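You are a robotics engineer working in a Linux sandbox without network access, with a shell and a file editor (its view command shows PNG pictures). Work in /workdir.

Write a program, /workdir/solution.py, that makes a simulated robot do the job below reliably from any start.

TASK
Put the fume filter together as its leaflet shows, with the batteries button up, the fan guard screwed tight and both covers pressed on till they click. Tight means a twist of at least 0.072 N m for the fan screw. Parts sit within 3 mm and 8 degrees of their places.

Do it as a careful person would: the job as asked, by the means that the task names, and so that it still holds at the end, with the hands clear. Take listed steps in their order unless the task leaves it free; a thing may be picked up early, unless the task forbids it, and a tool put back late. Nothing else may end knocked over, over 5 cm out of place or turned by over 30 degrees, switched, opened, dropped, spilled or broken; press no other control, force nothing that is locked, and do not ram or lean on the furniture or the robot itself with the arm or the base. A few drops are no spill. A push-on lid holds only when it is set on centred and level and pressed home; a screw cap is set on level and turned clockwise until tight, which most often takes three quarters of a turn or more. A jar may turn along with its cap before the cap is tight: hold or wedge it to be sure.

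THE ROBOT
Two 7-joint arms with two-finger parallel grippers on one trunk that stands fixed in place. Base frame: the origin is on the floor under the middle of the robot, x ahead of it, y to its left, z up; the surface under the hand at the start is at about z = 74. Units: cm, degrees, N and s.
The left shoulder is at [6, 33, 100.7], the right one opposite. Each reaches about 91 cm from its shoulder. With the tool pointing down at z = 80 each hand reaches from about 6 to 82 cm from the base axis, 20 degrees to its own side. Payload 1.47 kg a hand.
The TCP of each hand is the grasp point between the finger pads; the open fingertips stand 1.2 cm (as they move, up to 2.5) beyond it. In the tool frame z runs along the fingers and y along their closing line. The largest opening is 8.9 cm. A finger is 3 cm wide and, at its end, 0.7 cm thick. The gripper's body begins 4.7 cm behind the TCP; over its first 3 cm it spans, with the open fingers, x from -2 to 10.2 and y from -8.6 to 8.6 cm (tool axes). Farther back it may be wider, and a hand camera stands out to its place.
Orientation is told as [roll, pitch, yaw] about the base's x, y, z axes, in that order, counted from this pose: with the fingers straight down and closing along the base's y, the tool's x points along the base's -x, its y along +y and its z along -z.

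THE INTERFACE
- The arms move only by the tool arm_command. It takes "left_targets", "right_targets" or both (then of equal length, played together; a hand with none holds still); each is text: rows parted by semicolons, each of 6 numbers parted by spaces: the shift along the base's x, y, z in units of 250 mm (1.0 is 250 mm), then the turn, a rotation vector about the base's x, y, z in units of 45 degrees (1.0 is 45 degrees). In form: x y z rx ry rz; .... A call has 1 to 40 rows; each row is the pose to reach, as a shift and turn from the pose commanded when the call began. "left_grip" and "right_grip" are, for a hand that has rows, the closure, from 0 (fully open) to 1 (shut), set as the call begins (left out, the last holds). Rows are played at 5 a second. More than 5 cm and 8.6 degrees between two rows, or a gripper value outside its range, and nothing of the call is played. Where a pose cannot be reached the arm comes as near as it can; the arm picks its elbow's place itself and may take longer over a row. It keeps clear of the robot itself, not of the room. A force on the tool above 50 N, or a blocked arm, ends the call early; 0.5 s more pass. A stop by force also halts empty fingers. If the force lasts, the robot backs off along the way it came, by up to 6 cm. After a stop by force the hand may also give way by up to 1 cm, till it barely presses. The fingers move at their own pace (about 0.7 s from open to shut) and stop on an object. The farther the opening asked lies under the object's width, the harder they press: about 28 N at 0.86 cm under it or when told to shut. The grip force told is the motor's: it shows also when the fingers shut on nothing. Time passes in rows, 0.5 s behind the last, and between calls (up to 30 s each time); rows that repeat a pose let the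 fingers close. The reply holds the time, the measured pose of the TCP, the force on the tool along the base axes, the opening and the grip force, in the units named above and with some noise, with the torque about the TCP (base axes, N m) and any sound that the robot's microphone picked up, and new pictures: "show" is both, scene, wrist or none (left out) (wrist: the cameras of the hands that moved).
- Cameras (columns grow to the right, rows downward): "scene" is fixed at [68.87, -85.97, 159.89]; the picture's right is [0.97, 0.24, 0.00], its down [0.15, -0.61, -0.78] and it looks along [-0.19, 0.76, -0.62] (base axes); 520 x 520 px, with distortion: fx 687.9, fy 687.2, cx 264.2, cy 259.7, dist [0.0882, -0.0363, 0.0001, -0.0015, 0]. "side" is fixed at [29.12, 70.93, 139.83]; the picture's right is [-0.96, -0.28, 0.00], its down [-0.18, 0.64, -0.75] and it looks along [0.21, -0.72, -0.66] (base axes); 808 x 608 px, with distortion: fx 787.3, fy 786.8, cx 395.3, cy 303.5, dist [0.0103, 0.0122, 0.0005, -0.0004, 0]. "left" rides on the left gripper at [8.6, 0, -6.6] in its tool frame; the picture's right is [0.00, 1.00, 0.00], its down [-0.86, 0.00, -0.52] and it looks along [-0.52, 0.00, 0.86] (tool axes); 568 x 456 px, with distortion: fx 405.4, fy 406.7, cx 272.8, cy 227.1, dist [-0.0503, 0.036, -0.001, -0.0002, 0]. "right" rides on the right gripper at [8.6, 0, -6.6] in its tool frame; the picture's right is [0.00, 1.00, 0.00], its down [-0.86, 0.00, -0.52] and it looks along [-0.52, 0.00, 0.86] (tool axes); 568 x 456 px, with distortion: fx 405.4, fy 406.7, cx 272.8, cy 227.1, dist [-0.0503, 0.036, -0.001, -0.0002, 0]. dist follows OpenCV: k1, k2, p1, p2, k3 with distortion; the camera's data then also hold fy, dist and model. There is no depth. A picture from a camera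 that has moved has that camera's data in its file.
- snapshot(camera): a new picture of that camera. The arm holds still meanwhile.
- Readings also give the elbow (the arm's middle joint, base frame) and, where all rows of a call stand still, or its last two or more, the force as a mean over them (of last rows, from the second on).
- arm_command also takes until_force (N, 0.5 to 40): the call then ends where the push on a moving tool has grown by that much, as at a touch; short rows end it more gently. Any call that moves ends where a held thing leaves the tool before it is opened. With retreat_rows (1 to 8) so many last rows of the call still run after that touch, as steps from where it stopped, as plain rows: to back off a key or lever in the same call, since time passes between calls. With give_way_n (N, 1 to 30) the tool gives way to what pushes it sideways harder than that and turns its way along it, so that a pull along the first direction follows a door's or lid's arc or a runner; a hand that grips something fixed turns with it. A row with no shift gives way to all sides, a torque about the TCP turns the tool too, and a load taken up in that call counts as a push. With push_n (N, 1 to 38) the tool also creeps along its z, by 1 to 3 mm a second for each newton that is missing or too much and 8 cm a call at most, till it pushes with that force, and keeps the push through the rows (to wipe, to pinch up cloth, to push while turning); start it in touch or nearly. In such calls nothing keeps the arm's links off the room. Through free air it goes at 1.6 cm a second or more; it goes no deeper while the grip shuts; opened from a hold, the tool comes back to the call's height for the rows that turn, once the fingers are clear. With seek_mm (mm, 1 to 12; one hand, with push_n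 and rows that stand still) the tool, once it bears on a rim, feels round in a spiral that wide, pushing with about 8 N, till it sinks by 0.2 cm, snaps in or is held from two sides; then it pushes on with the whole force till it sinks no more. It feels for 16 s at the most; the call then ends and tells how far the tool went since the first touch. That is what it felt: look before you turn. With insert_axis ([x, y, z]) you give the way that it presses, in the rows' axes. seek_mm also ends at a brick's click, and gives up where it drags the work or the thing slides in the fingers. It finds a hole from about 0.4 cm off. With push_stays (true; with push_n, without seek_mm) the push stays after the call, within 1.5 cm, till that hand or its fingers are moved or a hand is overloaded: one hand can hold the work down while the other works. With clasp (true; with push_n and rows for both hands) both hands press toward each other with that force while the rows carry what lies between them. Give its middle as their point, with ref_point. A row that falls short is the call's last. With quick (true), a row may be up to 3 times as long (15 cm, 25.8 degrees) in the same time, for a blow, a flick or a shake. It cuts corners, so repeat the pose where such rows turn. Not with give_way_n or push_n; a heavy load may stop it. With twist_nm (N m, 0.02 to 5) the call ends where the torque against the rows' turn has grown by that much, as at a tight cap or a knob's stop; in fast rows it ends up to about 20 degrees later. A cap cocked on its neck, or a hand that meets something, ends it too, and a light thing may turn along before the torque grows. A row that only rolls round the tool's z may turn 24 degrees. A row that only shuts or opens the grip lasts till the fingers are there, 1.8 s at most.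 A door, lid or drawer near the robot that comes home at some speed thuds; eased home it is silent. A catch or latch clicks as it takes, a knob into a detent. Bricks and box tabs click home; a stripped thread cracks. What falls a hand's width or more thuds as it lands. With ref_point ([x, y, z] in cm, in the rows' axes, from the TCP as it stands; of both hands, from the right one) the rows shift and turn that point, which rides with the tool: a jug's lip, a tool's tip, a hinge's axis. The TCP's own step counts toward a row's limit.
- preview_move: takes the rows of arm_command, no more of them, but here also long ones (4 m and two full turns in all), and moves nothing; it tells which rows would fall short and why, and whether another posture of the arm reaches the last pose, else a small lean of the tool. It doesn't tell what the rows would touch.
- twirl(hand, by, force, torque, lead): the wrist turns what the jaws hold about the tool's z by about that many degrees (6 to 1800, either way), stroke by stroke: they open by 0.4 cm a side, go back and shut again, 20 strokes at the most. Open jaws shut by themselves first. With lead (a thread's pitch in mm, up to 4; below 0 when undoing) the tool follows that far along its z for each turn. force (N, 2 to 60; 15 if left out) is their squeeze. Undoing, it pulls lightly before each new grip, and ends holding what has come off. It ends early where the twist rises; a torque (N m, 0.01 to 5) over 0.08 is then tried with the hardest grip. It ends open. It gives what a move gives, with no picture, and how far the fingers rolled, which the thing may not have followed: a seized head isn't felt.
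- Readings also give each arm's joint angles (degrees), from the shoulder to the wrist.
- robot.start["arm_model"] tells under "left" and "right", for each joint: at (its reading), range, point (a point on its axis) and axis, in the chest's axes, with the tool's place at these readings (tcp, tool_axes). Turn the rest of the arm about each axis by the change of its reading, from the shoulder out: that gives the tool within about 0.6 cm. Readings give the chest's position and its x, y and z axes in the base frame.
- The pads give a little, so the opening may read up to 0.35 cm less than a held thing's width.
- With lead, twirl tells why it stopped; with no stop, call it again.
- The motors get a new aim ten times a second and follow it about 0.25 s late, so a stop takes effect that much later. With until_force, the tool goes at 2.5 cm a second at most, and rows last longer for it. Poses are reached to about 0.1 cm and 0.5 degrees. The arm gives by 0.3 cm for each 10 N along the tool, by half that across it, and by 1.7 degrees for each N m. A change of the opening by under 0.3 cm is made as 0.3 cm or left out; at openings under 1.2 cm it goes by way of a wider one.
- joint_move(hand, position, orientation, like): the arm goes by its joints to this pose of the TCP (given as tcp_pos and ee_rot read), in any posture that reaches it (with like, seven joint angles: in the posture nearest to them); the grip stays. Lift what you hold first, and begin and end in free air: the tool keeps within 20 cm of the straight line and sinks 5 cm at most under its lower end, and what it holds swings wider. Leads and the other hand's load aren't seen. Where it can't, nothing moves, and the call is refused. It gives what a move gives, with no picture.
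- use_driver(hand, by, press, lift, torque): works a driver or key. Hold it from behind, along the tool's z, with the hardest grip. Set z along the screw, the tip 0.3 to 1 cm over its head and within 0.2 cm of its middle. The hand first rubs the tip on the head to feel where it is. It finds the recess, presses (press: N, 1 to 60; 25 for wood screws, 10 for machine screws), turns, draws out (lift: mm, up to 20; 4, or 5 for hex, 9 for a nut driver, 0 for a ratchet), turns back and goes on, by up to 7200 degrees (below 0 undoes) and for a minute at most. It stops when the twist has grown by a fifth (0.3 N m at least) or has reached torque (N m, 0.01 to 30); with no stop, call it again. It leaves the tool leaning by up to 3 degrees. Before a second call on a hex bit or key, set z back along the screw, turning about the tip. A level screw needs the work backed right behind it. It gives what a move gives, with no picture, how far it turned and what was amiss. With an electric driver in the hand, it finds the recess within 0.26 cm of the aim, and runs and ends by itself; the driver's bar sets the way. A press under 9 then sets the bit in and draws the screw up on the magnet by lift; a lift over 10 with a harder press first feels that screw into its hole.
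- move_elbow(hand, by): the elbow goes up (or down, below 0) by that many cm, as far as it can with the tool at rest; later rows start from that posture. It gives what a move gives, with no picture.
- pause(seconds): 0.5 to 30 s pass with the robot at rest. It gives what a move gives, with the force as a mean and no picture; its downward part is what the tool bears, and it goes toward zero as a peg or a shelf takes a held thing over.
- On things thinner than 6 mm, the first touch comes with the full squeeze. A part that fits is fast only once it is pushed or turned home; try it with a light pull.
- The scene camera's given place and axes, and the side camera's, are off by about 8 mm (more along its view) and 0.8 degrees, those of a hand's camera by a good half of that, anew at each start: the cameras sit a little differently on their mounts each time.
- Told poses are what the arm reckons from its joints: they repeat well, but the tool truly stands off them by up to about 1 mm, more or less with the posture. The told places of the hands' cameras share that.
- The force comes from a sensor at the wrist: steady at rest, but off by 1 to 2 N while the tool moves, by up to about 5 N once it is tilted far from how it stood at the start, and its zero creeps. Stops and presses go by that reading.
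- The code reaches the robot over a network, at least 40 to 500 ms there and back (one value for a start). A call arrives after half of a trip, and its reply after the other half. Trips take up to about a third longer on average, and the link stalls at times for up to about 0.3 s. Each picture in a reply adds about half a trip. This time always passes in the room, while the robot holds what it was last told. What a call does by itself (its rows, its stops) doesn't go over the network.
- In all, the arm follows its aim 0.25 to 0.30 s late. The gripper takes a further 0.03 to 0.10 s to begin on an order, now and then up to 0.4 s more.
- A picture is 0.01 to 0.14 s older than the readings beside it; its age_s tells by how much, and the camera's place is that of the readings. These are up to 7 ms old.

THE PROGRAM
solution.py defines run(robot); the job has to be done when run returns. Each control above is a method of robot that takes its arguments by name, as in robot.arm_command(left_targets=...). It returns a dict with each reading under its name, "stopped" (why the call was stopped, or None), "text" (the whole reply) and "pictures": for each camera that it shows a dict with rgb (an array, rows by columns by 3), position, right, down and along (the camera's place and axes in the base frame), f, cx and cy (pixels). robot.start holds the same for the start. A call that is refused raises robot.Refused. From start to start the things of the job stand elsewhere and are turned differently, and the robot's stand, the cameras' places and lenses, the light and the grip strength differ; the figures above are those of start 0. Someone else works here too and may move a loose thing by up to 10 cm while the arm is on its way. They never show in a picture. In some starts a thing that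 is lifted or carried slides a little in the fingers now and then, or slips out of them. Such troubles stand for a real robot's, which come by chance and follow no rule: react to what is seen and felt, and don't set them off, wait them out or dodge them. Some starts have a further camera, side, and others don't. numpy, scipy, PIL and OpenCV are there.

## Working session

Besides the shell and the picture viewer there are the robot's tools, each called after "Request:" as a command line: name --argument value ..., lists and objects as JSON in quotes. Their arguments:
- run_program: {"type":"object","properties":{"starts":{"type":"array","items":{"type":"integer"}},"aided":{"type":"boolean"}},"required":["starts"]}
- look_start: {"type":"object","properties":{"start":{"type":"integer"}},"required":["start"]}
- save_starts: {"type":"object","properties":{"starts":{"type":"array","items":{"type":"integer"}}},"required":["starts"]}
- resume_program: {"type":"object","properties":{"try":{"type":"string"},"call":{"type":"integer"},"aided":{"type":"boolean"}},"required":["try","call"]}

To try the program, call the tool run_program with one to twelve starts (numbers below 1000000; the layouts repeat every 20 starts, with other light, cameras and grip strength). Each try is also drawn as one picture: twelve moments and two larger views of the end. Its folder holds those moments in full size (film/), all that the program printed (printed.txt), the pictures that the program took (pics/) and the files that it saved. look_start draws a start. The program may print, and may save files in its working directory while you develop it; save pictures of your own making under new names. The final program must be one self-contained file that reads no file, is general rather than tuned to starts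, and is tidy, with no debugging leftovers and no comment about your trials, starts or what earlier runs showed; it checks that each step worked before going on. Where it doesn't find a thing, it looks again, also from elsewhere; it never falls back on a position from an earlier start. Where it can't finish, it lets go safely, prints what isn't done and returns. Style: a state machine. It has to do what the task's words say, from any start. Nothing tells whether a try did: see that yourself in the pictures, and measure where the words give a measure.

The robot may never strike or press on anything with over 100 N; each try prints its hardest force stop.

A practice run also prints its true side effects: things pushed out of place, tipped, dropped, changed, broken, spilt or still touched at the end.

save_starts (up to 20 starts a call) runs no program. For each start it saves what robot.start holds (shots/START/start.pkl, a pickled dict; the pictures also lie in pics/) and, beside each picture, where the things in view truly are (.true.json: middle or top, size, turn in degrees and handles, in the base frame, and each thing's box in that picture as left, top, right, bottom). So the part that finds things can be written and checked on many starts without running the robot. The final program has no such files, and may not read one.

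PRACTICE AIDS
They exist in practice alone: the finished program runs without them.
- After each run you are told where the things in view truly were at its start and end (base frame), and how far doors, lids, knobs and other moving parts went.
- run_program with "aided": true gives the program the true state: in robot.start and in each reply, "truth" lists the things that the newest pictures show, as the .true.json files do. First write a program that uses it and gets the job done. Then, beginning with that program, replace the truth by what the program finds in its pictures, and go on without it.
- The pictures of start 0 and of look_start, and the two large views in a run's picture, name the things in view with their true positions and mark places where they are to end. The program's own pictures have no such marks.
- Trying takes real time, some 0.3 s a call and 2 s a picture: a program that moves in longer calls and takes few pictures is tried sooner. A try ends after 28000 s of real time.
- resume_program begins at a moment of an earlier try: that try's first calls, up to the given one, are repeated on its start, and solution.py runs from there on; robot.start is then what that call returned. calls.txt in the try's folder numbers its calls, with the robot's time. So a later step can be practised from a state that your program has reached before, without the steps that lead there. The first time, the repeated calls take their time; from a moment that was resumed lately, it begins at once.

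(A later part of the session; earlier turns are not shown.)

```bash
cd /workdir; cat src/f_search.py src/g_planning.py
```

```text
# --------------------------------------------------------------------------- finding the parts

class Trouble(Exception):
    """A step did not work out."""


class World:
    """What is known of the bench."""

    def __init__(self):
        self.housing = self.leaflet = None
        self.parts = []

    def level(self, height):
        return self.housing[2, 3] + height

    def fixtures(self, without=None):
        """The blocks, the housing and the parts that are in their seats."""
        return sum((part.boxes for part in self.parts if part.fitted and part is not without),
                   (HOUSING_BOXES + BLOCK_BOXES).at(self.housing))

    def things(self, without=None):
        """All that stands on the bench."""
        boxes = self.fixtures(without) + LEAFLET_BOXES.at(self.leaflet)
        return sum((part.boxes for part in self.parts if not part.fitted and part is not without), boxes)

    def screens(self, without=None):
        """What may hide a part's edges."""
        return (self.things(without) + Boxes.spanning((*BOARD, -6, BOARD_TOP)).at(self.housing)).grown(-0.08)

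    def floor(self, points, without=None, margin=0.0):
        """The height of the table, the board or a fixture under each point."""
        x, y, _ = np.moveaxis(place(inverse(self.housing), points), -1, 0)
        board = Boxes.spanning((*BOARD, -6, BOARD_TOP)).grown(np.array([margin, margin, 0]))
        corners = (self.fixtures(without).at(inverse(self.housing)) + board).corners()
        height = np.full(x.shape, TABLE_TOP)
        for low, high in zip(corners.min(1), corners.max(1)):
            if low[0] < x.max() and high[0] > x.min() and low[1] < y.max() and high[1] > y.min():
                over = (x > low[0]) & (x < high[0]) & (y > low[1]) & (y < high[1])
                height[over] = np.maximum(height[over], high[2])
        return self.level(height)

    def within(self, points):
        """Which points lie on or round the board, and before the leaflet."""
        x, y, _ = np.moveaxis(place(inverse(self.housing), points), -1, 0)
        along, _, before = np.moveaxis(place(inverse(self.leaflet), points), -1, 0)
        return ((x > BOARD[0] - 12) & (x < BOARD[1] + 14) & (y > BOARD[2] - 12) & (y < BOARD[3] + 12)
                & ((before > 0.1) | (np.abs(along) > LEAFLET_WIDTH / 2 + 1)))


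def off_rest(kind, poses):
    """For each of the kind's rests, how many degrees the poses lean from it."""
    ups = np.array([[(rest @ spin)[2, :3] for spin in kind.turns] for rest in kind.rests])
    return np.degrees(np.arccos(np.clip(np.einsum("rsk,...k->...rs", ups, poses[..., 2, :3]).max(-1), -1, 1)))


class Search:
    """Looks for one kind of part in some views: first by colour and outline, then by its edges."""

    def __init__(self, world, kind, views, without=None):
        self.world, self.kind, self.views, self.without = world, kind, views, without
        self.screens = world.screens(without)
        self.random = np.random.default_rng(1)
        self.votes = [self.votes_of(view) for view in views]

    def votes_of(self, view):
        """For each pixel, from -1 to 1, whether it shows such a part; 0 where it cannot tell."""
        colours = set(self.kind.colour.split(" or "))
        alike = sum((part.boxes for part in self.world.parts if part is not self.without
                     and (self.kind is SCREW or colours & set(part.kind.colour.split(" or ")))),
                    BLOCK_BOXES.at(self.world.housing) if colours & {"orange", "shiny"} else Boxes())
        votes = (2 * view.likeness[self.kind.colour] - 1) * view.free * (1 - view.outline(alike.grown(0.1)))
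        return cv2.GaussianBlur(votes.astype(np.float32), (0, 0), 1.0)

    def seeds(self, most):
        """Rays (eye, direction) to the patches of the right colour, the best first."""
        found, span = [], sorted(self.kind.size)[1]
        for view, votes in zip(self.views, self.votes):
            scale = view.focal[0] / (view.eye[2] - self.world.level(BOARD_TOP))
            weight = cv2.GaussianBlur(np.maximum(votes, 0), (0, 0), max(0.3 * span, 0.35) * scale)[::2, ::2]
            peaks = (weight == ndimage.maximum_filter(weight, int(0.5 * span * scale) + 3)) & (weight > 0.08)
            pixels = 2 * np.argwhere(peaks)[:, ::-1]
            if len(pixels):
                points = view.on_level(pixels, self.world.level(BOARD_TOP + 0.5 * min(self.kind.size)))
                found += [entry for entry, inside in zip(zip(weight[peaks], points, itertools.repeat(view.eye)),
                                                         self.world.within(points)) if inside]
        found.sort(key=lambda entry: -entry[0])
        seeds = []
        for _, point, eye in found:
            if all(np.linalg.norm(point - other) > 0.4 * span + 0.6 for other, _ in seeds):
                seeds.append((point, eye))
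        return seeds[:most]

    def settled(self, poses):
        """The poses, each let down till the part rests on something."""
        points = self.kind.hull @ poses[:, :3, :3].swapaxes(1, 2) + poses[:, None, :3, 3]
        poses = poses.copy()
        poses[:, 2, 3] += (self.world.floor(points, self.without) - points[..., 2]).max(1)
        return poses

    def cover(self, poses, chosen):
        """How much of the right colour the part covers at each pose, in cm2 a view."""
        turned = poses[:, :3, :3].swapaxes(1, 2)
        points, normals = self.kind.skin[:, 0] @ turned + poses[:, None, :3, 3], self.kind.skin[:, 1] @ turned
        total = 0
        for k in chosen:
            view = self.views[k]
            pixels = view.project(points)
            areas = np.maximum((normals * unit(view.eye - points)).sum(2), 0) * view.inside(pixels)
            total = total + (areas * view.sample(pixels, self.votes[k])).sum(1)
        return total / len(chosen) * self.world.within(poses[:, :3, 3])

    def best_views(self, point, most=3):
        """The nearest views that show a point."""
        shown = [k for k, view in enumerate(self.views) if view.inside(view.project(point), 15)
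                 and not (view.fingers() + self.screens).hide(view.eye, point[None])[0]]
        return sorted(shown, key=lambda k: np.linalg.norm(self.views[k].eye - point))[:most]

    def guesses(self, point, eye, chosen):
        """The poses near a seed that cover the most colour, for each way that the part may rest."""
        kind, reach = self.kind, min(1.0, max(self.kind.size) / 7)
        found = []
        for rest in kind.rests[:2 if kind.is_round else 3]:
            poses = np.array([turn(Z, yaw) @ rest for yaw in range(0, 360, 10)])
            poses[:, :3, 3] = point
            for _ in range(2):
                poses = self.settled(poses)
                poses[:, :3, 3] = eye + (point - eye) * (poses[:, 2, 3:] - eye[2]) / (point[2] - eye[2])
            for spread in (1.0, 0.7, 0.45, 0.3, 0.15):
                poses = np.repeat(poses, 144 // len(poses), 0)
                noise = self.random.normal(size=(len(poses), 5)) * spread * (np.arange(len(poses)) % 4 > 0)[:, None]
                noise[::2, 2:4] = 0
                poses[:, :2, 3] += reach * noise[:, :2]
                poses[:, :3, :3] = (Rotation.from_rotvec(noise[:, 2:] * (20, 20, 14), degrees=True).as_matrix()
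                                    @ poses[:, :3, :3])
                poses = self.settled(poses)
                merits = self.cover(poses, chosen) * (1 - np.minimum(off_rest(kind, poses).min(1), 10) / 250)
                order = np.argsort(-merits)[:9]
                poses, merit = poses[order], merits[order[0]]
                if merit <= 0:
                    break
            found.append((merit, poses[0]))
        best = max(merit for merit, _ in found)
        return [pose for merit, pose in found if merit > 0.7 * best > 0]

    def levelled(self, pose):
        """The nearest pose in which the part rests on a level surface."""
        up = min(((rest @ spin)[2, :3] for rest in self.kind.rests for spin in self.kind.turns),
                 key=lambda up: -up @ pose[2, :3])
        if self.kind.is_round:
            up = np.r_[unit(pose[2, :2]) * np.linalg.norm(up[:2]), up[2]]
        way = pose[:3, :3] @ up
        level = turn(np.cross(way, Z) + 1e-9, angle_between(way, Z)) @ pose
        return self.settled(placed_at(level, pose[:3, 3])[None])[0]

    def refined(self, guess, views):
        """A guess moved onto the edges in the views; lying level unless they speak against that."""
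        edges, rounds = self.kind.edges, NEAR + ((2, 0),)
        leaning = fit_pose(views, edges, guess, (0.4, 0.4, 0.15, 4, 4, 8), rounds, self.screens)
        if off_rest(self.kind, leaning.pose).min() > 20:
            return leaning
        level = fit_pose(views, edges, self.levelled(leaning.pose), (0.4, 0.4, 0.01, 0.1, 0.1, 8),
                         rounds, self.screens)
        return level if level.share > leaning.share - 0.1 else leaning

    def merit(self, fit, chosen):
        """How well colour and edges bear a pose out, from 0 to 1."""
        full = np.mean([np.maximum(self.kind.skin[:, 1] @ fit.pose[:3, :3].T
                                   @ unit(self.views[k].eye - fit.pose[:3, 3]), 0).sum() for k in chosen])
        return fit.share * (0.5 + 0.5 * self.cover(fit.pose[None], chosen)[0] / full)

    def around(self, point, eye):
        """The best pose near a seed and its merit."""
        chosen, best = self.best_views(point), (None, 0.0)
        for guess in self.guesses(point, eye, chosen) if chosen else ():
            fit = self.refined(guess, [self.views[k] for k in chosen])
            merit = self.merit(fit, chosen)
            if merit > best[1] and self.kind.boxes.at(fit.pose).grown(-0.2).gap(self.screens) > 0:
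                best = (fit.pose, merit)
        return best

    def run(self, most):
        """Poses with their merits, the best first."""
        found = [self.around(*seed) for seed in self.seeds(most)]
        return sorted((entry for entry in found if entry[0] is not None), key=lambda entry: -entry[1])
# --------------------------------------------------------------------------- planning

TRAVEL_HEIGHT = 6.7  # over the board: clear of any part that stands on it


class Space:
    """The room that one hand has among the things."""

    def __init__(self, world, hand, without=None):
        self.world, self.hand = world, hand
        self.things = world.things(without)
        self.solids = self.things + BENCH_BOXES.at(world.housing) + ARM_BASES

    def room(self, tool, width, load=Boxes(), enough=1.0):
        """The gap that hand, load and arm keep beyond their margins; -inf out of reach."""
        reached = posture(self.hand, tool)
        if reached is None:
            return -math.inf
        width = round(width, 1)
        room = (finger_boxes(width) + load).at(tool).gap(self.things, enough)
        if room > 0:
            room = min(room, hand_boxes(width).at(tool).gap(self.solids, enough + 0.4) - 0.4)
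        if room > 0:
            room = min(room, arm_boxes(reached[1], tool).gap(self.things, enough + 1) - 1)
        return room

    def room_along(self, poses, width, load=Boxes()):
        room = 1.0
        for pose in poses:
            room = min(room, self.room(pose, width, load))
            if room <= 0:
                break
        return room

    def between(self, start, end, step=2.5):
        """Poses on the straight way from start to end, turning as the joints would;
        None where the arm cannot follow them."""
        ends = [posture(self.hand, pose) for pose in (start, end)]
        if None in ends:
            return None
        first, last = ends[0][0], ends[1][0]
        count = math.ceil(max(distance(start, end) / step, 1e-6))
        while True:
            poses = [placed_at(forward(self.hand, first + share * (last - first))[0],
                               start[:3, 3] + share * (end[:3, 3] - start[:3, 3]))
                     for share in np.arange(1, count) / count] + [end]
            if np.linalg.norm(rotation_vector(end @ inverse(start))) < 3 and np.abs(last - first).max() < 150:
                poses = straight(start, end, count)
            swing = max(np.linalg.norm(rotation_vector(b @ inverse(a)))
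                        for a, b in zip([start] + poses, poses))
            if swing < 8:
                break
            count = math.ceil(count * swing / 7.5)
        postures = [ends[0]] + [posture(self.hand, pose) for pose in poses]
        if any(reached is None for reached in postures):
            return None
        return poses if np.abs(np.diff([angles for angles, _ in postures], axis=0)).max() < 30 else None

    def route(self, start, end, width, load=Boxes()):
        """Legs of poses that lead from start to end over the things, or None."""
        if posture(self.hand, end) is None:
            return None
        wanted = 0.7 * max(0.01, min(self.room(pose, width, load) for pose in (start, end)))
        shoulder = np.array([6.0, 33 * SIDE[self.hand], 0.0])
        low = [(finger_boxes(round(width, 1)) + load).at(pose).corners()[..., 2].min()
               for pose in (start, end)]
        for rise, back in sorted(itertools.product((0, 3, 6, 10, 15), (0, 4, 9, 16)), key=sum):
            level = self.world.level(BOARD_TOP + TRAVEL_HEIGHT + rise)
            stops = [raised(pose, max(0.0, level - under)) for pose, under in zip((start, end), low)]
            stops = [shift(*back * unit((shoulder - pose[:3, 3]) * (1, 0.5, 0))) @ pose for pose in stops]
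            legs = [self.between(a, b, 4.0) for a, b in zip([start] + stops, stops + [end])
                    if not np.allclose(a, b, atol=1e-3)]
            if None not in legs and all(self.room_along(leg, width, load) >= wanted for leg in legs):
                return legs
        return None


def straight(start, end, count):
    """So many poses on the shortest way from start to end, the last at end."""
    spin, way = rotation_vector(end @ inverse(start)), end[:3, 3] - start[:3, 3]
    return [placed_at(nudge(np.r_[0, 0, 0, spin * share]) @ start, start[:3, 3] + way * share)
            for share in np.arange(1, count + 1) / count]


@dataclass
class Transfer:
    """How one hand takes a part and puts it somewhere."""
    hand: str
    part: Part
    take: np.ndarray   # the tool's pose when the fingers shut
    hover: np.ndarray  # the tool's pose from which the part is looked at first
    put: np.ndarray    # the tool's pose when the fingers open again
    width: float
    opening: float
    cost: float


class Planner:
    """Finds grips and places for one part."""

    def __init__(self, world, part, tools):
        self.world, self.part, self.kind, self.tools = world, part, part.kind, tools
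        self.spaces = {hand: Space(world, hand, part) for hand in HANDS}

    def holding(self, pose, grip, depth):
        """The tool's pose on the part at a pose."""
        width = self.kind.size[grip.across]
        return (pose @ frame(-Z, (X, Y)[grip.across], self.kind.anchor * Z) @ turn(Y, -grip.tilt)
                @ shift(-grip.offset, 0, depth - fingertip(width)))

    def deepest(self, pose, grip, level=None):
        """How deep the fingers may go on the part at a pose before they meet what is under it."""
        tool, width = self.holding(pose, grip, 0), self.kind.size[grip.across]
        tips = np.r_[finger_boxes(width).at(tool).corners()[::2].reshape(-1, 3),
                     finger_boxes(min(OPEN, width + 1)).at(tool).corners()[::2].reshape(-1, 3)]
        gaps = tips[:, 2] - (self.world.floor(tips) if level is None else level)
        if tool[2, 2] > -0.3:
            return -math.inf
        return min(grip.most, (gaps.min() - (0.0 if self.kind is SCREW else 0.17)) / -tool[2, 2])

    def hover(self, take, width):
        hover = take @ shift(z=-6.5)
        lowest = finger_boxes(width).at(hover).corners()[..., 2].min()
        return raised(hover, max(0.0, self.world.level(BOARD_TOP + TRAVEL_HEIGHT) - lowest))

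    def takes(self, hand, pose, grip, most):
        """The ways to take the part at a pose with a grip: (cost, depth, take, hover, opening)."""
        space, width, ways = self.spaces[hand], self.kind.size[grip.across], []
        for variant in (pose @ spin for spin in self.kind.turns):
            depth = min(most, self.deepest(variant, grip))
            take = self.holding(variant, grip, max(depth, grip.least))
            if depth < grip.least or abs(take[2, 1]) > (0.13 if self.kind.is_round else 0.45):
                continue
            for spare in (1.8, 0.9):
                opening = min(OPEN, width + spare)
                hover = self.hover(take, opening)
                room = space.room(take, opening)
                if room > 0.2:
                    room = min(room, space.room(take, width), space.room(raised(take, 3.0), width),
                               space.room_along(straight(take, hover, 3), opening))
                if room > 0.2 and opening - width > 0.8:
                    ways.append((2.8 - room - spare + (most - depth) + self.effort(hand, hover),
                                 depth, take, hover, opening))
                    break
                if room == -math.inf:
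                    break
        return sorted(ways, key=lambda way: way[0])

    def effort(self, hand, pose):
        """A small cost for poses far from where the hand is, or near the end of its reach."""
        angles = posture(hand, pose)[0]
        tight = np.clip(1 - np.minimum(angles - JOINT_RANGE[:, 0], JOINT_RANGE[:, 1] - angles) / 15, 0, 1)
        now = self.tools[hand]
        return (0.6 * tight.sum() + min(distance(pose, now), 10) / 60
                + min(np.linalg.norm(rotation_vector(pose @ inverse(now))), 90) / 300)

    def puts(self, hand, poses, grip, depth):
        """The ways to put the part at one of the poses: (cost, put)."""
        space, width, ways = self.spaces[hand], self.kind.size[grip.across], []
        for pose in poses:
            put = self.holding(pose, grip, depth)
            room = space.room(put, width)
            if room > 0.08:
                room = min(room, space.room_along([put, raised(put, 2.5), raised(put, 5)],
                                                  min(OPEN, width + 0.7)))
            if room > 0.08:
                ways.append((1 - room + self.effort(hand, put) / 2, put))
        return sorted(ways, key=lambda way: way[0])

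    def transfers(self, pose, goals, grips, level=None):
        """Transfers from a pose to one of the goals: the best for each hand and grip."""
        for grip in sorted(grips, key=lambda grip: grip.cost):
            most = min(grip.most if level == -math.inf else self.deepest(goals[0], grip, level), grip.most)
            for hand in HANDS if most >= grip.least else ():
                for cost, depth, take, hover, opening in self.takes(hand, pose, grip, most)[:1]:
                    for more, put in self.puts(hand, goals, grip, depth)[:1]:
                        yield Transfer(hand, self.part, take, hover, put, self.kind.size[grip.across],
                                       opening, grip.cost + cost + more)

    def fitting(self, seat, pose=None):
        """The best transfer straight into a seat of the housing, or None."""
        goals = [self.world.housing @ seat @ spin for spin in self.kind.turns
                 if spin[2, 2] > 0]
        level = -math.inf if self.kind is SCREW else self.world.level(COLLAR + 0.05)
        found = self.transfers(self.part.pose if pose is None else pose, goals,
                               [grip for grip in self.kind.grips if grip.fits], level)
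        return min(found, key=lambda transfer: transfer.cost, default=None)

    def spots(self):
        """Free places on the board, the roomiest near the housing first."""
        things, found = self.spaces["right"].things, []
        probe = Boxes.rod(0.5, 0.2, 3.0)
        reach = math.hypot(*self.kind.size[:2]) / 2
        for x, y in itertools.product(range(-24, 25, 3), range(-18, 8, 3)):
            spot = self.world.housing @ shift(x, y, BOARD_TOP)
            room = probe.at(spot).gap(things, 7.0) - reach
            if room > 1.0:
                found.append((math.hypot(x, y + 12) / 6 - min(room, 4.5), spot))
        spots = []
        for _, spot in sorted(found, key=lambda entry: entry[0]):
            if all(distance(spot, other) > 5 for other in spots):
                spots.append(spot)
        return spots[:10]

    def staging(self, seat):
        """A transfer to a free place from which the part can best be fitted, or None."""
        fallback = None
        for spot in self.spots():
            rests = [spot @ turn(Z, yaw) @ self.kind.rest for yaw in range(0, 360, 30)]
            upright = self.kind.is_round and self.kind is not SCREW
            follows = [self.fitting(seat, rest) for rest in rests[:1 if upright else 12 if self.kind is SCREW else 6]]
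            costs = [follow.cost if follow else math.inf for follow in follows] * (12 // len(follows))
            good = [rest for rest, cost in zip(rests, costs) if cost < min(costs) + 0.5]
            found = list(itertools.islice(self.transfers(self.part.pose, good or rests, self.kind.grips), 6))
            best = min(found, key=lambda transfer: transfer.cost, default=None)
            if best and good:
                return best
            if best and not fallback and distance(spot, self.part.pose) > 5:
                fallback = best
        return fallback
```

```bash
cd /workdir; cat src/h_arm.py tmp/build.py tmp/dev.py tmp/lib.py tmp/t_f6.py
```

```text
# --------------------------------------------------------------------------- moving

class Arm:
    """One arm: keeps track of the commanded pose and moves by absolute poses."""

    def __init__(self, robot, hand):
        self.robot, self.hand, self.mount = robot, hand, Mount()
        self.reading = robot.start
        self.commanded = self.told

    def read(self, name):
        return self.reading[f"{self.hand}_{name}"]

    @property
    def told(self):
        pose = shift(*self.read("tcp_pos"))
        pose[:3, :3] = Rotation.from_euler("xyz", self.read("ee_rot"), degrees=True).as_matrix()
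        return pose @ DOWN

    @property
    def tool(self):
        return self.told @ self.mount.tool

    @property
    def aim(self):
        return self.commanded @ self.mount.tool

    @property
    def width(self):
        return self.read("grip_width")

    def call(self, control, **arguments):
        self.reading = getattr(self.robot, control)(**arguments)
        trace(self, control, arguments)  #DEV
        return self.reading["stopped"]

    def play(self, poses, opening=None, **options):
        """Plays poses as rows. Returns why the call was stopped, or None."""
        poses = [pose @ inverse(self.mount.tool) for pose in poses]
        rows = [np.r_[(pose[:3, 3] - self.commanded[:3, 3]) / 25,
                      rotation_vector(pose @ inverse(self.commanded)) / 45] for pose in poses]
        options[f"{self.hand}_targets"] = ";".join(" ".join(f"{v:.6f}" for v in row) for row in rows)
        if opening is not None:
            options[f"{self.hand}_grip"] = float(np.clip(1 - opening / OPEN, 0, 1))
        stopped = self.call("arm_command", **options)
        strayed = stopped or distance(self.told, poses[-1]) > 1.5 or "push_n" in options
        self.commanded = self.told if strayed else poses[-1]
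        return stopped

    def glide(self, target, step=3.0, rest=0, **options):
        """Goes straight to a pose, step cm a row, and stays there for rest rows."""
        spin = np.linalg.norm(rotation_vector(target @ inverse(self.aim)))
        count = math.ceil(max(distance(target, self.aim) / step, spin / 7, 1e-6))
        return self.play(straight(self.aim, target, min(count, 40 - rest)) + [target] * rest, **options)

    def follow(self, legs):
        """Plays the legs of a route, coming to rest at each corner."""
        poses = [pose for leg in legs for pose in leg + leg[-1:]]
        for first in range(0, len(poses), 40):
            stopped = self.play(poses[first:first + 40])
            if stopped:
                return stopped
        return None

    def steer(self, target, steps=3, **options):
        """Goes to a pose in a few calls, each making up for what the one before fell short."""
        for pose in straight(self.tool, target, steps):
            stopped = self.glide(pose @ inverse(self.tool) @ self.aim, 0.5, **options)
            if stopped:
                return stopped
        return None

    def set_opening(self, opening):
        return self.play([self.aim], opening)

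    def swing(self, target):
        """Goes by the joints to a pose in free air, in the posture that was planned."""
        told = target @ inverse(self.mount.tool)
        angles = Rotation.from_matrix((told @ inverse(DOWN))[:3, :3]).as_euler("xyz", degrees=True)
        like = posture(self.hand, target)[0]
        if like[1] < 15:  # the elbow goes outward, clear of the shoulder's dead point
            like[:3] += (-100, 40 - like[1], 100)
        stopped = self.call("joint_move", hand=self.hand, position=told[:3, 3].tolist(),
                            orientation=angles.tolist(), like=like.tolist())
        self.commanded = self.told if stopped else told
        return stopped

    def look(self):
        view = View(self.robot.snapshot(camera=self.hand)["pictures"][self.hand], self.width, self.mount)
        trace(self, "look", view)  #DEV
        return view


import glob,sys
src=''.join(open(f).read() for f in ['/workdir/src/head.py']+sorted(glob.glob('/workdir/src/[a-z]_*.py')))
for f in sys.argv[1:]: src+=open(f).read()
open('/workdir/solution.py','w').write(src.rstrip()+'\n')
compile(src,'solution.py','exec'); print(len(src.splitlines()),'lines')
import pickle, os, time
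np.set_printoptions(precision=3, suppress=True, linewidth=200)
LOG = None
CALLS = [0]
def note(*words):
    global LOG
    if LOG is None: LOG = open('log.txt', 'a')
    print(*words, file=LOG, flush=True)
def six(pose):
    return np.r_[pose[:3, 3], rotation_vector(pose)].round(3)
def trace(arm, control, arguments):
    CALLS[0] += 1
    if control == 'look':
        note(f'  #{CALLS[0]} look {arm.hand} w={arm.width}'); arguments.name = f'{CALLS[0]}{arm.hand[0]}'; return
    r = arm.reading
    opts = {k: (round(v, 3) if isinstance(v, float) else v) for k, v in arguments.items() if not k.endswith('targets') and k not in ('position', 'orientation', 'like', 'hand')}
    rows = arguments.get(arm.hand + '_targets', '').count(';') + 1
    extra = {k: v for k, v in r.items() if not k.startswith(('left_', 'right_', 'chest')) and not k.startswith(('stopped', 'right ', 'left ')) and k not in ('time', 'text', 'pictures', 'truth') and v}
    note(f"  #{CALLS[0]} t={r['time']:.1f} {arm.hand[0]} {control[:9]} n={rows} {opts} p={arm.read('tcp_pos')} r={arm.read('ee_rot')} f={arm.read('force')} w={arm.width} j={np.round(arm.read('joint angles')).astype(int).tolist()}", (r['stopped'] or '').split(';')[0][10:], extra or '')
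import glob,sys,pickle,json,os
_src=''.join(open(f).read() for f in ['/workdir/src/head.py']+sorted(glob.glob('/workdir/src/[a-z]_*.py')))
open('/workdir/tmp/_all.py','w').write(_src)
from _all import *
from mont import mont
np.set_printoptions(precision=3,suppress=True,linewidth=200)
def tool_of(r,h):
    T=shift(*r[h+'_tcp_pos']); T[:3,:3]=Rotation.from_euler('xyz',r[h+'_ee_rot'],degrees=True).as_matrix()@DOWN[:3,:3]; return T
def bgr(v): return np.ascontiguousarray(v.rgb[...,::-1]).astype(np.uint8)
def load_views(run,mounts=None,width=OPEN):
    mounts=mounts if mounts is not None else {h:Mount() for h in HANDS}
    out=[]
    for f in sorted(glob.glob(f'/workdir/runs/{run}/pics/*.png'),key=lambda f:(int(os.path.basename(f).split('_')[0]),f)):
        n,h=os.path.basename(f)[:-4].split('_')
        if h not in HANDS or int(n)==0: continue
        p=json.load(open(f[:-4]+'.json')); p['rgb']=cv2.imread(f)[...,::-1]
        v=View(p,width,mounts[h]); v.hand=h; v.name=f'{n}{h[0]}'; out.append(v)
    return out
SHORT={'blue cartridge cover':'blue cover','carbon cartridge':'carbon','fan guard':'guard','fan screw':'screw','filter fan':'fan','fume filter housing':'H','fume filter parts board':'B','green battery':'battery','green battery cover':'green cover','stubby screwdriver':'driver','yellow dust filter':'yellow','fume filter leaflet':'L'}
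def truth(start):
    T={}
    for f in glob.glob(f'/workdir/shots/{start%20}/pics/*.true.json'):
        for t in json.load(open(f))['things']:
            if t['name'] in SHORT: T[(t['name'],tuple(t['centre']))]=dict(t,kind=SHORT[t['name']])
    return list(T.values())
def calibrated(run):
    cal=pickle.load(open('/workdir/tmp/cal2.pkl','rb'))
    return load_views(run,{h:Mount(*cal[run,h][:2]) for h in HANDS}),{h:cal[run,h][2] for h in HANDS}
def draw(v,edges,pose,im=None,S=1,col=(0,0,255),screens=Boxes()):
    im=cv2.resize(bgr(v),None,fx=S,fy=S,interpolation=cv2.INTER_CUBIC) if im is None else im
    m=find_marks(v,edges,pose,2,screens)
    for q in (v.project(place(pose,m.points))+.5)*S-.5: cv2.circle(im,tuple((q*16).astype(int)),12,col,-1,16,4)
    return im
def crop(im,c,r):
    return cv2.getRectSubPix(im,(2*r,2*r),(float(c[0]),float(c[1])))
def gamma(im,g=.7): return (255*(im/255.)**g).astype(np.uint8)
KIND={'driver':DRIVER,'battery':BATTERY,'yellow':FILTER,'carbon':CARTRIDGE,'fan':FAN,'guard':GUARD,'blue cover':BLUE_COVER,'green cover':GREEN_COVER,'screw':SCREW}
def world_of(st,rng=np.random.default_rng(0)):
    T=truth(st); w=World(); H=[t for t in T if t['kind']=='H'][0]['centre']
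    w.housing=shift(H[0],H[1],78.5)@turn(Z,-90); w.leaflet=w.housing@shift(0,14.0,TABLE_TOP)@turn(X,62)
    for t in T:
        if t['kind'] in KIND and 'size' in t and t['kind']!='driver':
            k=KIND[t['kind']]; P=shift(*t['centre'])@turn(Z,t['yaw'])
            if k is SCREW: P=shift(*t['centre'][:2],75.25)@turn(Z,rng.uniform(0,360))@turn(Y,83)
            elif k is BATTERY and t['tilt']>5: P=shift(*t['centre'])@turn(Z,0 if t['tilt']<80 else 180)@turn(Y,t['tilt'])
            elif k is CARTRIDGE and t['tilt']>5: P=P@turn(Y,t['tilt'])
            elif t['tilt']>5:
                c=place(inverse(w.housing),t['centre']); out=w.housing[:3,:3]@(X if abs(c[0])-33>c[1]-11 else Y)
                P=shift(*t['centre'])@turn(np.cross(Z,out),t['tilt'])@turn(Z,t['yaw'])
            w.parts.append(Part(k,P))
    return w

def state(path):
    H,active,housing,leaflet,parts,arms,calls=pickle.load(open('/workdir/runs/'+path,'rb'))
    return H,{h:Mount(c,t) for h,(c,t,_) in arms.items()},parts
from lib import *
import time
for st in map(int,sys.argv[1:]):
    V,H=calibrated(f'008_start{st}')
    w=World(); w.housing=H['right']
    S=[]
    for h in HANDS:
        vs=[v for v in V if v.hand==h]; S+=[v for v in vs if abs(v.eye[2]-107.9)<.4]
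        deck=place(H[h],[[(x,y,0) for x in range(-8,3) for y in (-3.3,3.3)]])
        vs[0].mount.white=np.median([v.sample(v.project(deck),v.tint)[0] for v in vs[:10] if v.inside(v.project(deck)).all()],(0,1))
    t0=time.time(); w.leaflet=spot_leaflet(S,w.housing); L=inverse(w.housing)@w.leaflet; print(st,len(S),'leaflet',L[:3,3],np.degrees(np.arctan2(L[1,0],L[0,0])),round(time.time()-t0,1))
    w.parts.append(Part(DRIVER,w.housing@STAND,True)); T=truth(st)
    for k in KINDS[1:]:
        t0=time.time(); R=Search(w,k,S).run(14 if k is SCREW else 6); out=[]; n=0
        for P,m in R:
            if any(Part(k,P).boxes.grown(-.1).gap(p.boxes)<0 for p in w.parts): continue
            t=min((t for t in T if KIND.get(t['kind']) is k),key=lambda t:np.linalg.norm(P[:3,3]-t['centre']))
            out.append(f"[{m:.2f} d={np.linalg.norm(P[:3,3]-t['centre']):.2f} tilt {angle_between(P[:3,2],Z):.0f}/{t.get('tilt')}]")
            if n<k.count: w.parts.append(Part(k,P)); n+=1
        print('  ',k.name,*out[:k.count+2],round(time.time()-t0,1))
```

```bash
cd /workdir; cat tmp/exp1.py; cat tmp/run2.py; cat tmp/run3.py; cat tmp/collect.py; ls runs; ls runs/008_start5/pics | head -100 | tr '\n' ' '
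```

```text
KINDS={'green battery':BATTERY,'yellow dust filter':FILTER,'carbon cartridge':CARTRIDGE,'filter fan':FAN,'fan guard':GUARD,'blue cartridge cover':BLUE_COVER,'green battery cover':GREEN_COVER,'fan screw':SCREW}
def snap(hold, kind):
    """centre and square a held part between the pads"""
    axes = hold[:3, :3]
    if kind.is_round:
        old = axes[:, 2]; new = unit(old * (1, 0, 1))
    else:
        k = np.abs(axes[1]).argmax(); old = axes[:, k]; new = Y * np.sign(old[1])
    fix = nudge(np.r_[0, 0, 0, np.degrees(np.cross(old, new))])
    return placed_at(fix @ hold, hold[:3, 3] * (1, 0, 1))
class Exp:
    def __init__(self, robot):
        self.robot = robot; self.arms = {h: Arm(robot, h) for h in HANDS}; self.world = World(); self.H = {}
        self.active = None
    def parked(self, h): return placed_at(facing(h, 60), (28, SIDE[h] * 50, 105))
    def use(self, h):
        if self.active not in (None, h): self.travel(self.arms[self.active], self.parked(self.active))
        self.active = h
        if h in self.H: self.world.housing = self.H[h]
        return self.arms[h]
    def travel(self, arm, goal, part=None, hold=None):
        legs = Space(self.world, arm.hand, part).route(arm.aim, goal, arm.width, part.kind.boxes.at(hold) if hold is not None else Boxes())
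        if legs is None: raise Trouble('no route')
        return arm.follow(legs)
    def setup(self):
        w = self.world
        self.arms['left'].swing(self.parked('left'))
        arm = self.arms['right']
        arm.swing(aimed_at(facing('right', 90, 31), np.array([55, -6, DECK]), 32))
        w.housing, m = spot_housing(arm.look()); w.leaflet = w.housing @ shift(0, 13.5, TABLE_TOP) @ turn(X, 62)
        for h in HANDS:
            arm = self.use(h); views = []
            for yaw, pitch, d in ((90, 31, 28), (0, 0, 20), (90, 0, 18), (90, 31, 19), (180, 15, 20), (270, 0, 18)):
                try: self.travel(arm, aimed_at(facing(h, yaw, pitch), w.housing[:3, 3], d)); views.append(arm.look())
                except Trouble: note('no cal view', h, yaw, pitch)
            self.H[h] = w.housing = calibrate(views, w.housing)
            note('cal', h, six(arm.mount.camera), six(arm.mount.tool), six(w.housing))
        for t in self.robot.start['truth']:
            if t['name'] in KINDS and 'size' in t and not any(np.allclose(p.pose[:3,3], t['centre']) for p in w.parts):
                w.parts.append(Part(KINDS[t['name']], shift(*t['centre']) @ turn(Z, t['yaw'])))
    def tools(self): return {h: a.aim for h, a in self.arms.items()}
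    def screens(self, part):
        return sum((p.boxes for p in self.world.parts if p is not part), Boxes())
    def pick(self, part, seat):
        t = Planner(self.world, part, self.tools()).fitting(seat)
        if t is None: raise Trouble('no plan')
        grip = inverse(part.pose) @ t.take; goal = inverse(self.world.housing) @ t.put @ inverse(grip)
        arm = self.use(t.hand)
        arm.set_opening(t.opening); self.travel(arm, t.hover)
        v = arm.look()
        guess = placed_at(part.pose, (*part.pose[:2, 3], self.world.level(BOARD_TOP) + part.kind.size[2] / 2))
        f = fit_pose([v], part.kind.edges, guess, (.3, .3, .02, .1, .1, 2), NEAR + ((2, 0),), self.screens(part))
        note('seen', part.kind.name, six(inverse(guess) @ f.pose), round(f.share, 2), f.count)
        part.pose = f.pose
        arm.glide(part.pose @ grip, 1.0, until_force=4)
        note('at take', six(inverse(part.pose @ grip) @ arm.tool))
        arm.set_opening(t.width - 0.9)
        hold = snap(inverse(arm.tool) @ part.pose, part.kind)
        arm.glide(raised(arm.aim, 3), 1.5)
        return arm, t, hold, goal
    def fit(self, part, seat, entry):
        note('=====', part.kind.name)
        arm, t, hold, goal = self.pick(part, seat)
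        w = self.world
        lift = entry + 1.0 - (seat[2, 3] - part.kind.size[2] / 2)
        over = lambda H, up: raised(H @ goal @ inverse(hold), up)
        self.travel(arm, over(w.housing, lift), part, hold)
        v = arm.look()
        base = placed_at(np.eye(4), hold[:3, 3])
        g = fit_pose([v], part.kind.edges.at(inverse(base) @ hold), v.tool @ base, (.3, .03, .1, .2, 2, .2), NEAR + ((2, 0),))
        note('in hand', six(inverse(v.tool @ base) @ g.pose), round(g.share, 2), g.count)
        hold = inverse(v.tool) @ g.pose @ inverse(base) @ hold
        f = fit_pose([v], HOUSING_EDGES, w.housing, (.1, .1, .03, .05, .05, .2), NEAR[1:], self.screens(part) + part.kind.boxes.at(v.tool @ hold).grown(.1))
        note('housing', six(inverse(w.housing) @ f.pose), round(f.share, 2), f.count)
        H = f.pose
        where = lambda: six(inverse(H @ goal) @ arm.tool @ hold)
        note('hover', where())
        arm.steer(over(H, lift - .8), 3); note('low', where())
        s = arm.glide(over(H, lift - 1.6) @ inverse(arm.tool) @ arm.aim, .5, until_force=3); note('enter', where())
        if s:
            arm.look()
            arm.play([arm.aim], push_n=8, seek_mm=3); note('seek', where(), arm.reading['text'][-400:])
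        s = arm.glide(raised(arm.aim, -(where()[2] + 0.3)), .5, until_force=4); note('down', where())
        part.pose = arm.tool @ hold
        arm.set_opening(min(OPEN, t.width + .7))
        arm.glide(raised(arm.aim, 6), 2); v = arm.look()
        f = fit_pose([v], part.kind.edges, part.pose, (.2, .2, .3, 1, 1, 1), NEAR, HOUSING_BOXES.at(H).grown(-.02) + self.screens(part))
        note('after', six(inverse(H @ goal) @ f.pose), round(f.share, 2), f.count)
        part.fitted = True
        return arm
def save(e, name):
    pickle.dump((e.H, e.active, e.world.housing, e.world.leaflet, [(p.kind.name, p.pose, p.fitted) for p in e.world.parts], {h: (a.mount.camera, a.mount.tool, a.commanded) for h, a in e.arms.items()}, CALLS[0]), open(f'state_{CALLS[0]}.pkl', 'wb'))
    note('SAVED', CALLS[0], name)
def load(e, path):
    e.H, e.active, e.world.housing, e.world.leaflet, parts, arms, CALLS[0] = pickle.load(open(path, 'rb'))
    K = {k.name: k for k in KINDS.values()}
    e.world.parts = [Part(K[n], p, f) for n, p, f in parts]
    for h, (c, t, cmd) in arms.items(): e.arms[h].mount.camera, e.arms[h].mount.tool, e.arms[h].commanded = c, t, cmd
def screw_pose(e, v, part):
    w = e.world; fits = []
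    for yaw in range(0, 360, 15):
        g = shift(*part.pose[:2, 3], w.level(BOARD_TOP)) @ turn(Z, yaw)
        f = fit_pose([v], SCREW.edges.at(SCREW.rest), g, (.3, .3, .01, .1, .1, 10), ((4, 12), (3, 0), (2, 0), (2, 0)))
        fits.append(f)
    fits.sort(key=lambda f: -f.share)
    note('screw fits', [(round(f.share, 2), six(f.pose)[[0, 1, 5]].tolist()) for f in fits[:4]])
    return fits[0].pose @ SCREW.rest
def do_screw(e, part, seat):
    w = e.world
    arm = e.use('right')
    for yaw in (0, 90, 180):
        try: e.travel(arm, aimed_at(facing('right', yaw, 10), part.pose[:3, 3], 22)); break
        except Trouble: pass
    part.pose = screw_pose(e, arm.look(), part)
    for k in range(3):
        pl = Planner(w, part, e.tools()); t = pl.fitting(seat); done = t is not None
        t = t or pl.staging(seat)
        note('plan', t.hand, done, six(t.take), six(t.put), t.opening)
        arm = e.use(t.hand)
        arm.set_opening(t.opening); e.travel(arm, t.hover)
        grip = inverse(part.pose) @ t.take; goal = inverse(w.housing) @ t.put @ inverse(grip)
        v = arm.look()
        f = fit_pose([v], SCREW.edges, part.pose, (.1, .1, .1, 2, 2, .1), NEAR + ((2, 0),))
        note('seen', six(inverse(part.pose) @ f.pose), round(f.share, 2), f.count)
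        part.pose = placed_at(f.pose, f.pose[:3, 3] + unit(f.pose[:3, 3] - v.eye) / unit(f.pose[:3, 3] - v.eye)[2] * (part.pose[2, 3] - f.pose[2, 3]))
        take = part.pose @ grip
        arm.glide(raised(take, 1.0), 1.5, until_force=4)
        arm.steer(raised(take, .4), 2)
        arm.glide(raised(arm.aim, -.8), .15, until_force=2)
        note('touch', six(inverse(take) @ arm.tool), arm.tool[2, 3] - take[2, 3])
        arm.set_opening(0)
        hold = snap(inverse(raised(arm.tool, part.pose[2, 3] * 0 + take[2, 3] - arm.tool[2, 3])) @ part.pose, part.kind)
        note('hold', six(hold))
        arm.glide(raised(arm.aim, 3), 1.5)
        over = lambda up: raised(w.housing @ goal @ inverse(hold), up)
        e.travel(arm, over(2.0), part, hold)
        v = arm.look()
        base = placed_at(np.eye(4), place(hold, HEAD * Z))
        g = fit_pose([v], part.kind.edges.at(inverse(base) @ hold), v.tool @ base, (.1, .02, .1, 1, 4, 1), NEAR + ((2, 0),))
        note('in hand', six(inverse(v.tool @ base) @ g.pose), round(g.share, 2), g.count)
        hold = inverse(v.tool) @ g.pose @ inverse(base) @ hold
        if done:
            guard = [p for p in w.parts if p.kind is GUARD][0]
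            f = fit_pose([v], GUARD.edges, guard.pose, (.2, .2, .1, 1, 1, 1), NEAR + ((2, 0),))
            note('guard', six(inverse(w.housing) @ f.pose), round(f.share, 2), f.count)
            hole = min((place(f.pose, (0, s * SCREW_Y, .45)) for s in (1, -1)), key=lambda p: np.linalg.norm(p - place(w.housing, seat[:3, 3])))
            over = lambda up: raised(placed_at(w.housing @ goal, hole + 1.3 * Z) @ inverse(hold), up)
            arm.steer(over(.3), 3); v = arm.look()
            o = e.arms['right' if arm.hand == 'left' else 'left']
            if seat[1, 3] < 0:
                e.travel(o, aimed_at(turn(Z, 90) @ turn(Y, -30) @ DOWN, hole - 2 * Y + Z, 19)); o.look()
            for k in range(2):
                arm.glide(raised(arm.aim, -.6 - (arm.tool[2, 3] - over(0)[2, 3])), .25, until_force=3)
                note('inserted', six(inverse(over(0)) @ arm.tool), arm.tool[2, 3] - over(0)[2, 3])
                arm.look()
                if seat[1, 3] < 0: o.look()
            save(e, 'in')
        else:
            arm.glide(over(.1), 1.0, until_force=2)
        part.pose = arm.tool @ hold
        arm.set_opening(1.8); arm.look()
        arm.glide(raised(arm.aim, 5), 2); arm.look()
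        if seat[1, 3] < 0: o.look(); e.travel(o, e.parked(o.hand))
        if done: break
    part.fitted = True
    save(e, 'screw')

KINDS['d'] = DRIVER
def do_driver(e):
    w = e.world; arm = e.use('right'); d = [p for p in w.parts if p.kind is DRIVER][0]
    pl = Planner(w, d, e.tools())
    ways = [(c, g, take, hover, op) for g in DRIVER.grips if g.tilt == 0 for c, depth, take, hover, op in pl.takes('right', d.pose, g, g.most)]
    c, g, take, hover, op = min(ways, key=lambda x: x[0])
    arm.set_opening(op + 1); e.travel(arm, raised(hover, 1))
    grip = inverse(d.pose) @ take
    v = arm.look()
    f = fit_pose([v], handle_edges(), d.pose, (.2, .2, .02, .5, .5, 15), NEAR + ((2, 0),) * 2)
    note('driver', six(inverse(w.housing) @ f.pose), f.share, f.count)
    d.pose = shift(*f.pose[:3, 3]) @ turn(Z, rotation_vector(f.pose)[2]); home = d.pose.copy()
    arm.glide(raised(d.pose @ grip, 4), 1.5); arm.steer(raised(d.pose @ grip, 3.3), 2)
    arm.glide(raised(arm.aim, -3.3), 1.0, until_force=4)
    arm.set_opening(0); arm.play([arm.aim] * 2)
    hold = snap(inverse(arm.tool) @ d.pose, DRIVER); note('hold', six(hold))
    arm.glide(raised(arm.aim, 5), 1.5); arm.look()
    save(e, 'driver lifted')
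    guard = [p for p in w.parts if p.kind is GUARD][0]
    for side in (-1, 1):
        head = place(w.housing, (FAN_X, side * SCREW_Y, 2.6))
        over = lambda up: placed_at(facing('right', 90), head + up * Z - facing('right', 90)[:3, :3] @ place(hold, DRIVER_TIP * Z))
        e.travel(arm, over(2.5), d, hold); v = arm.look()
        f = fit_pose([v], GUARD.edges, guard.pose, (.2, .2, .1, 1, 1, 1), NEAR + ((2, 0),))
        note('guard', six(inverse(w.housing) @ f.pose), round(f.share, 2), f.count)
        head = min((place(f.pose, (0, s * SCREW_Y, .45)) for s in (1, -1)), key=lambda p: np.linalg.norm(p - head)); head[2] = w.level(2.6)
        arm.steer(over(.7), 3); arm.look()
        for k in range(3):
            arm.call('use_driver', hand='right', by=3600, press=10, lift=4, torque=0.1); note(arm.reading['text'].split('chest axes')[1])
            arm.commanded = arm.told; note('tip', place(inverse(w.housing) @ arm.tool @ hold, DRIVER_TIP * Z)); arm.look()
            if arm.reading['stopped']: break
        arm.glide(raised(arm.aim, 3), 1.0); arm.look(); save(e, 'driven')
    back = lambda up: raised(home @ inverse(hold), up)
    e.travel(arm, back(4.5), d, hold); arm.look(); arm.steer(back(3.4), 3); arm.look()
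    arm.glide(raised(arm.aim, -3.6), .5, until_force=4); note('back', arm.tool[2, 3] - back(0)[2, 3])
    arm.set_opening(5); arm.glide(raised(arm.aim, 7), 2); arm.look(); save(e, 'driver back')
def run(robot):
    e = Exp(robot); load(e, '/workdir/runs/009_start4/state_145.pkl')
    w = e.world; arm = e.use('right')
    arm.set_opening(OPEN)
    e.travel(arm, e.parked('right'))
    for h in HANDS: e.arms[h].swing(e.parked(h))
    w.parts.append(Part(DRIVER, w.housing @ STAND))
    screws = [p for p in w.parts if p.kind is SCREW]
    for p, s in zip(screws, (-1, 1)):
        try: do_screw(e, p, shift(5.5, s * 2.7, 1.7 + 1.3 - .7))
        except Trouble as t: note('TROUBLE', t)
        p.pose = w.housing @ shift(5.5, s * 2.7, 1.3)
def inhand(arm, part, hold):
    v = arm.look(); base = placed_at(np.eye(4), hold[:3, 3])
    g = fit_pose([v], part.kind.edges.at(inverse(base) @ hold), v.tool @ base, (.1, .03, .03, .2, .3, .2), NEAR + ((2, 0),))
    note('in hand', six(inverse(v.tool @ base) @ g.pose), round(g.share, 2), g.count, arm.width)
    return inverse(v.tool) @ g.pose @ inverse(base) @ hold
def cover(e, part, seat, n):
    w = e.world
    arm, t, hold, goal = e.pick(part, seat)
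    over = lambda H, up: raised(H @ goal @ inverse(hold), up)
    if n:
        arm.glide(raised(arm.aim, 5), 2); a = arm.aim
        b = placed_at(turn(Z, -10) @ a, a[:3, 3] + (3, -8, 2))
        for k in range(n):
            s = arm.play((straight(a, b, 8) + [b] + straight(b, a, 8) + [a]) * 2); inhand(arm, part, hold)
            if s: return
    e.travel(arm, over(w.housing, 3), part, hold); hold = inhand(arm, part, hold)
    v = arm.look()
    f = fit_pose([v], HOUSING_EDGES, w.housing, (.1, .1, .03, .05, .05, .2), NEAR[1:], e.screens(part) + part.kind.boxes.at(v.tool @ hold).grown(.1))
    note('housing', six(inverse(w.housing) @ f.pose), round(f.share, 2), f.count)
    H = w.housing
    where = lambda: six(inverse(H @ goal) @ arm.tool @ hold)
    arm.steer(over(H, 2.4), 3); note('low', where())
    for k in range(2):
        arm.glide(raised(arm.aim, -where()[2] - .3), .5, until_force=6); note('down', where())
    save(e, 'down')
    arm.play([arm.aim], push_n=12, seek_mm=2); note('seek', where())
    arm.play([arm.aim] * 10, push_n=25); note('push', where(), arm.read('force'))
    arm.look()
    arm.set_opening(min(OPEN, t.width + .7)); arm.glide(raised(arm.aim, 4), 2); v = arm.look()
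    part.pose = H @ goal
    f = fit_pose([v], part.kind.edges, raised(part.pose, .2), (.2, .2, .3, 1, 1, 1), NEAR, HOUSING_BOXES.at(H).grown(-.02))
    note('after', six(inverse(H @ goal) @ f.pose), round(f.share, 2), f.count)
    save(e, 'set'); part.fitted = True
    arm.set_opening(0)
    tip = lambda: place(inverse(H) @ arm.tool, fingertip(0) * Z)
    arm.glide(raised(arm.aim, 3.2 - tip()[2]), 1); note(tip())
    arm.glide(raised(arm.aim, -1), .2, until_force=3); note('touch', tip())
    for k in range(14):
        arm.glide(raised(arm.aim, -.2), .2, rest=2); note('press', tip(), arm.read('force'))
        if 'heard' in arm.reading or arm.read('force')[2] > 42: break
    arm.glide(raised(arm.aim, 2.5), 1); arm.glide(raised(arm.aim, -2.5), .3, until_force=3); note('touch', tip())
    arm.glide(raised(arm.aim, 4), 1); arm.set_opening(OPEN); v = arm.look()
    f = fit_pose([v], part.kind.edges, part.pose, (.2, .2, .3, 1, 1, 1), NEAR, HOUSING_BOXES.at(H).grown(-.02))
    note('after', six(inverse(H @ goal) @ f.pose), round(f.share, 2), f.count)
def run(robot):
    e = Exp(robot); load(e, '/workdir/runs/009_start4/state_145.pkl')
    w = e.world; arm = e.use('right')
    w.parts.append(Part(DRIVER, w.housing @ STAND)); KINDS['d'] = DRIVER
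    e.travel(arm, e.parked('right'))
    for h in HANDS: e.arms[h].swing(e.parked(h))
    for kind, x, n in ((GREEN_COVER, -7.4, 0), (BLUE_COVER, -2.1, 0)):
        cover(e, [p for p in w.parts if p.kind is kind][0], shift(x, 0, 1.2), n)
import pickle
def run(robot):
    mounts = {h: np.eye(4) for h in HANDS}
    arms = {h: Arm(robot, h, mounts) for h in HANDS}
    log = []
    T = [t for t in robot.start['truth']]
    def shot(arm, tag):
        r = robot.snapshot(camera=arm.hand); p = r['pictures'][arm.hand]
        for t in r['truth']:
            if not any(t['name'] == u['name'] and t['centre'] == u['centre'] for u in T): T.append(t)
        log.append(dict(tag=tag, hand=arm.hand, width=arm.width, pic=p, tool=arm.tool))
    def go(arm, pose):
        if posture(arm.hand, pose) is None: return False
        high = placed_at(pose, (*pose[:2, 3], max(pose[2, 3], 90)))
        if posture(arm.hand, high) is None: return False
        if np.linalg.norm(rotation_vector(pose @ inverse(arm.aim))) < 1 and pose[2, 3] > 90 and arm.aim[2, 3] > 90:
            arm.glide(pose, 4.5, rest=1); return True
        if arm.aim[2, 3] < 89.9: arm.glide(placed_at(arm.aim, (*arm.aim[:2, 3], 90)))
        arm.swing(high)
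        if high[2, 3] > pose[2, 3]: arm.glide(pose, rest=1)
        return True
    H = np.array([t for t in T if t['name'] == 'fume filter housing'][0]['centre']) + (0, 0, 1.6)
    park = lambda h: go(arms[h], placed_at(facing(h, 60), (28, SIDE[h] * 50, 105)))
    park('left')
    for h in HANDS:
        arm = arms[h]; s = SIDE[h]
        if h == 'right':
            go(arm, aimed_at(facing(h, 90, 31), np.array([55, -6, 78.5]), 32)); shot(arm, 'first')
        for dy in (-6, 7, 20, 33):
            if go(arm, aimed_at(facing(h, 90, 31), H + (-3, s * dy, -3.6), 33)): shot(arm, 'survey')
            else: print('no survey', h, dy)
        for yaw, pitch, d in ((0, 0, 20), (90, 0, 18), (90, 31, 19), (180, 15, 20), (270, 0, 18)):
            if go(arm, aimed_at(facing(h, yaw, pitch), H, d)): shot(arm, 'cal')
            else: print('no cal', h, yaw, pitch)
        if CLOSE:
            for t in list(T):
                c = np.array(t['centre'])
                if t['size'][0] > 10 or (c[1] > H[1]) != (s > 0): continue
                top = np.array([c[0], c[1], t['foot_top_z'][1]])
                for yaw, pitch in ((0, 0), (90, 15)):
                    if go(arm, aimed_at(facing(h, yaw, pitch), top, 17)): shot(arm, 'close ' + t['name'])
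        park(h)
    pickle.dump((T, log), open('data.pkl', 'wb'))
002_start16
003_start16
004_start4
005_start4
006_start8
007_start11
008_start14
008_start18
008_start5
009_start4
009_start9
010_start4
011_start4
012_start4
013_start4
014_start4
015_start4
016_start4
017_start4
018_start4
019_start4
000_left.json 000_left.png 000_right.json 000_right.png 000_scene.json 000_scene.png 000_side.json 000_side.png 003_right.json 003_right.png 006_right.json 006_right.png 008_right.json 008_right.png 010_right.json 010_right.png 013_right.json 013_right.png 016_right.json 016_right.png 021_right.json 021_right.png 025_right.json 025_right.png 030_right.json 030_right.png 035_right.json 035_right.png 041_right.json 041_right.png 046_right.json 046_right.png 051_right.json 051_right.png 054_right.json 054_right.png 058_left.json 058_left.png 061_left.json 061_left.png 063_left.json 063_left.png 065_left.json 065_left.png 069_left.json 069_left.png 073_left.json 073_left.png 078_left.json 078_left.png 083_left.json 083_left.png 088_left.json 088_left.png 094_left.json 094_left.png 099_left.json 099_left.png 103_left.json 103_left.png 108_left.json 108_left.png 113_left.json 113_left.png 118_left.json 118_left.png 122_left.json 122_left.png 127_left.json 127_left.png 131_left.json 131_left.png 136_left.json 136_left.png 141_left.json 141_left.png 145_left.json 145_left.png 150_left.json 150_left.png 155_left.json 155_left.png 159_left.json 159_left.png 
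```

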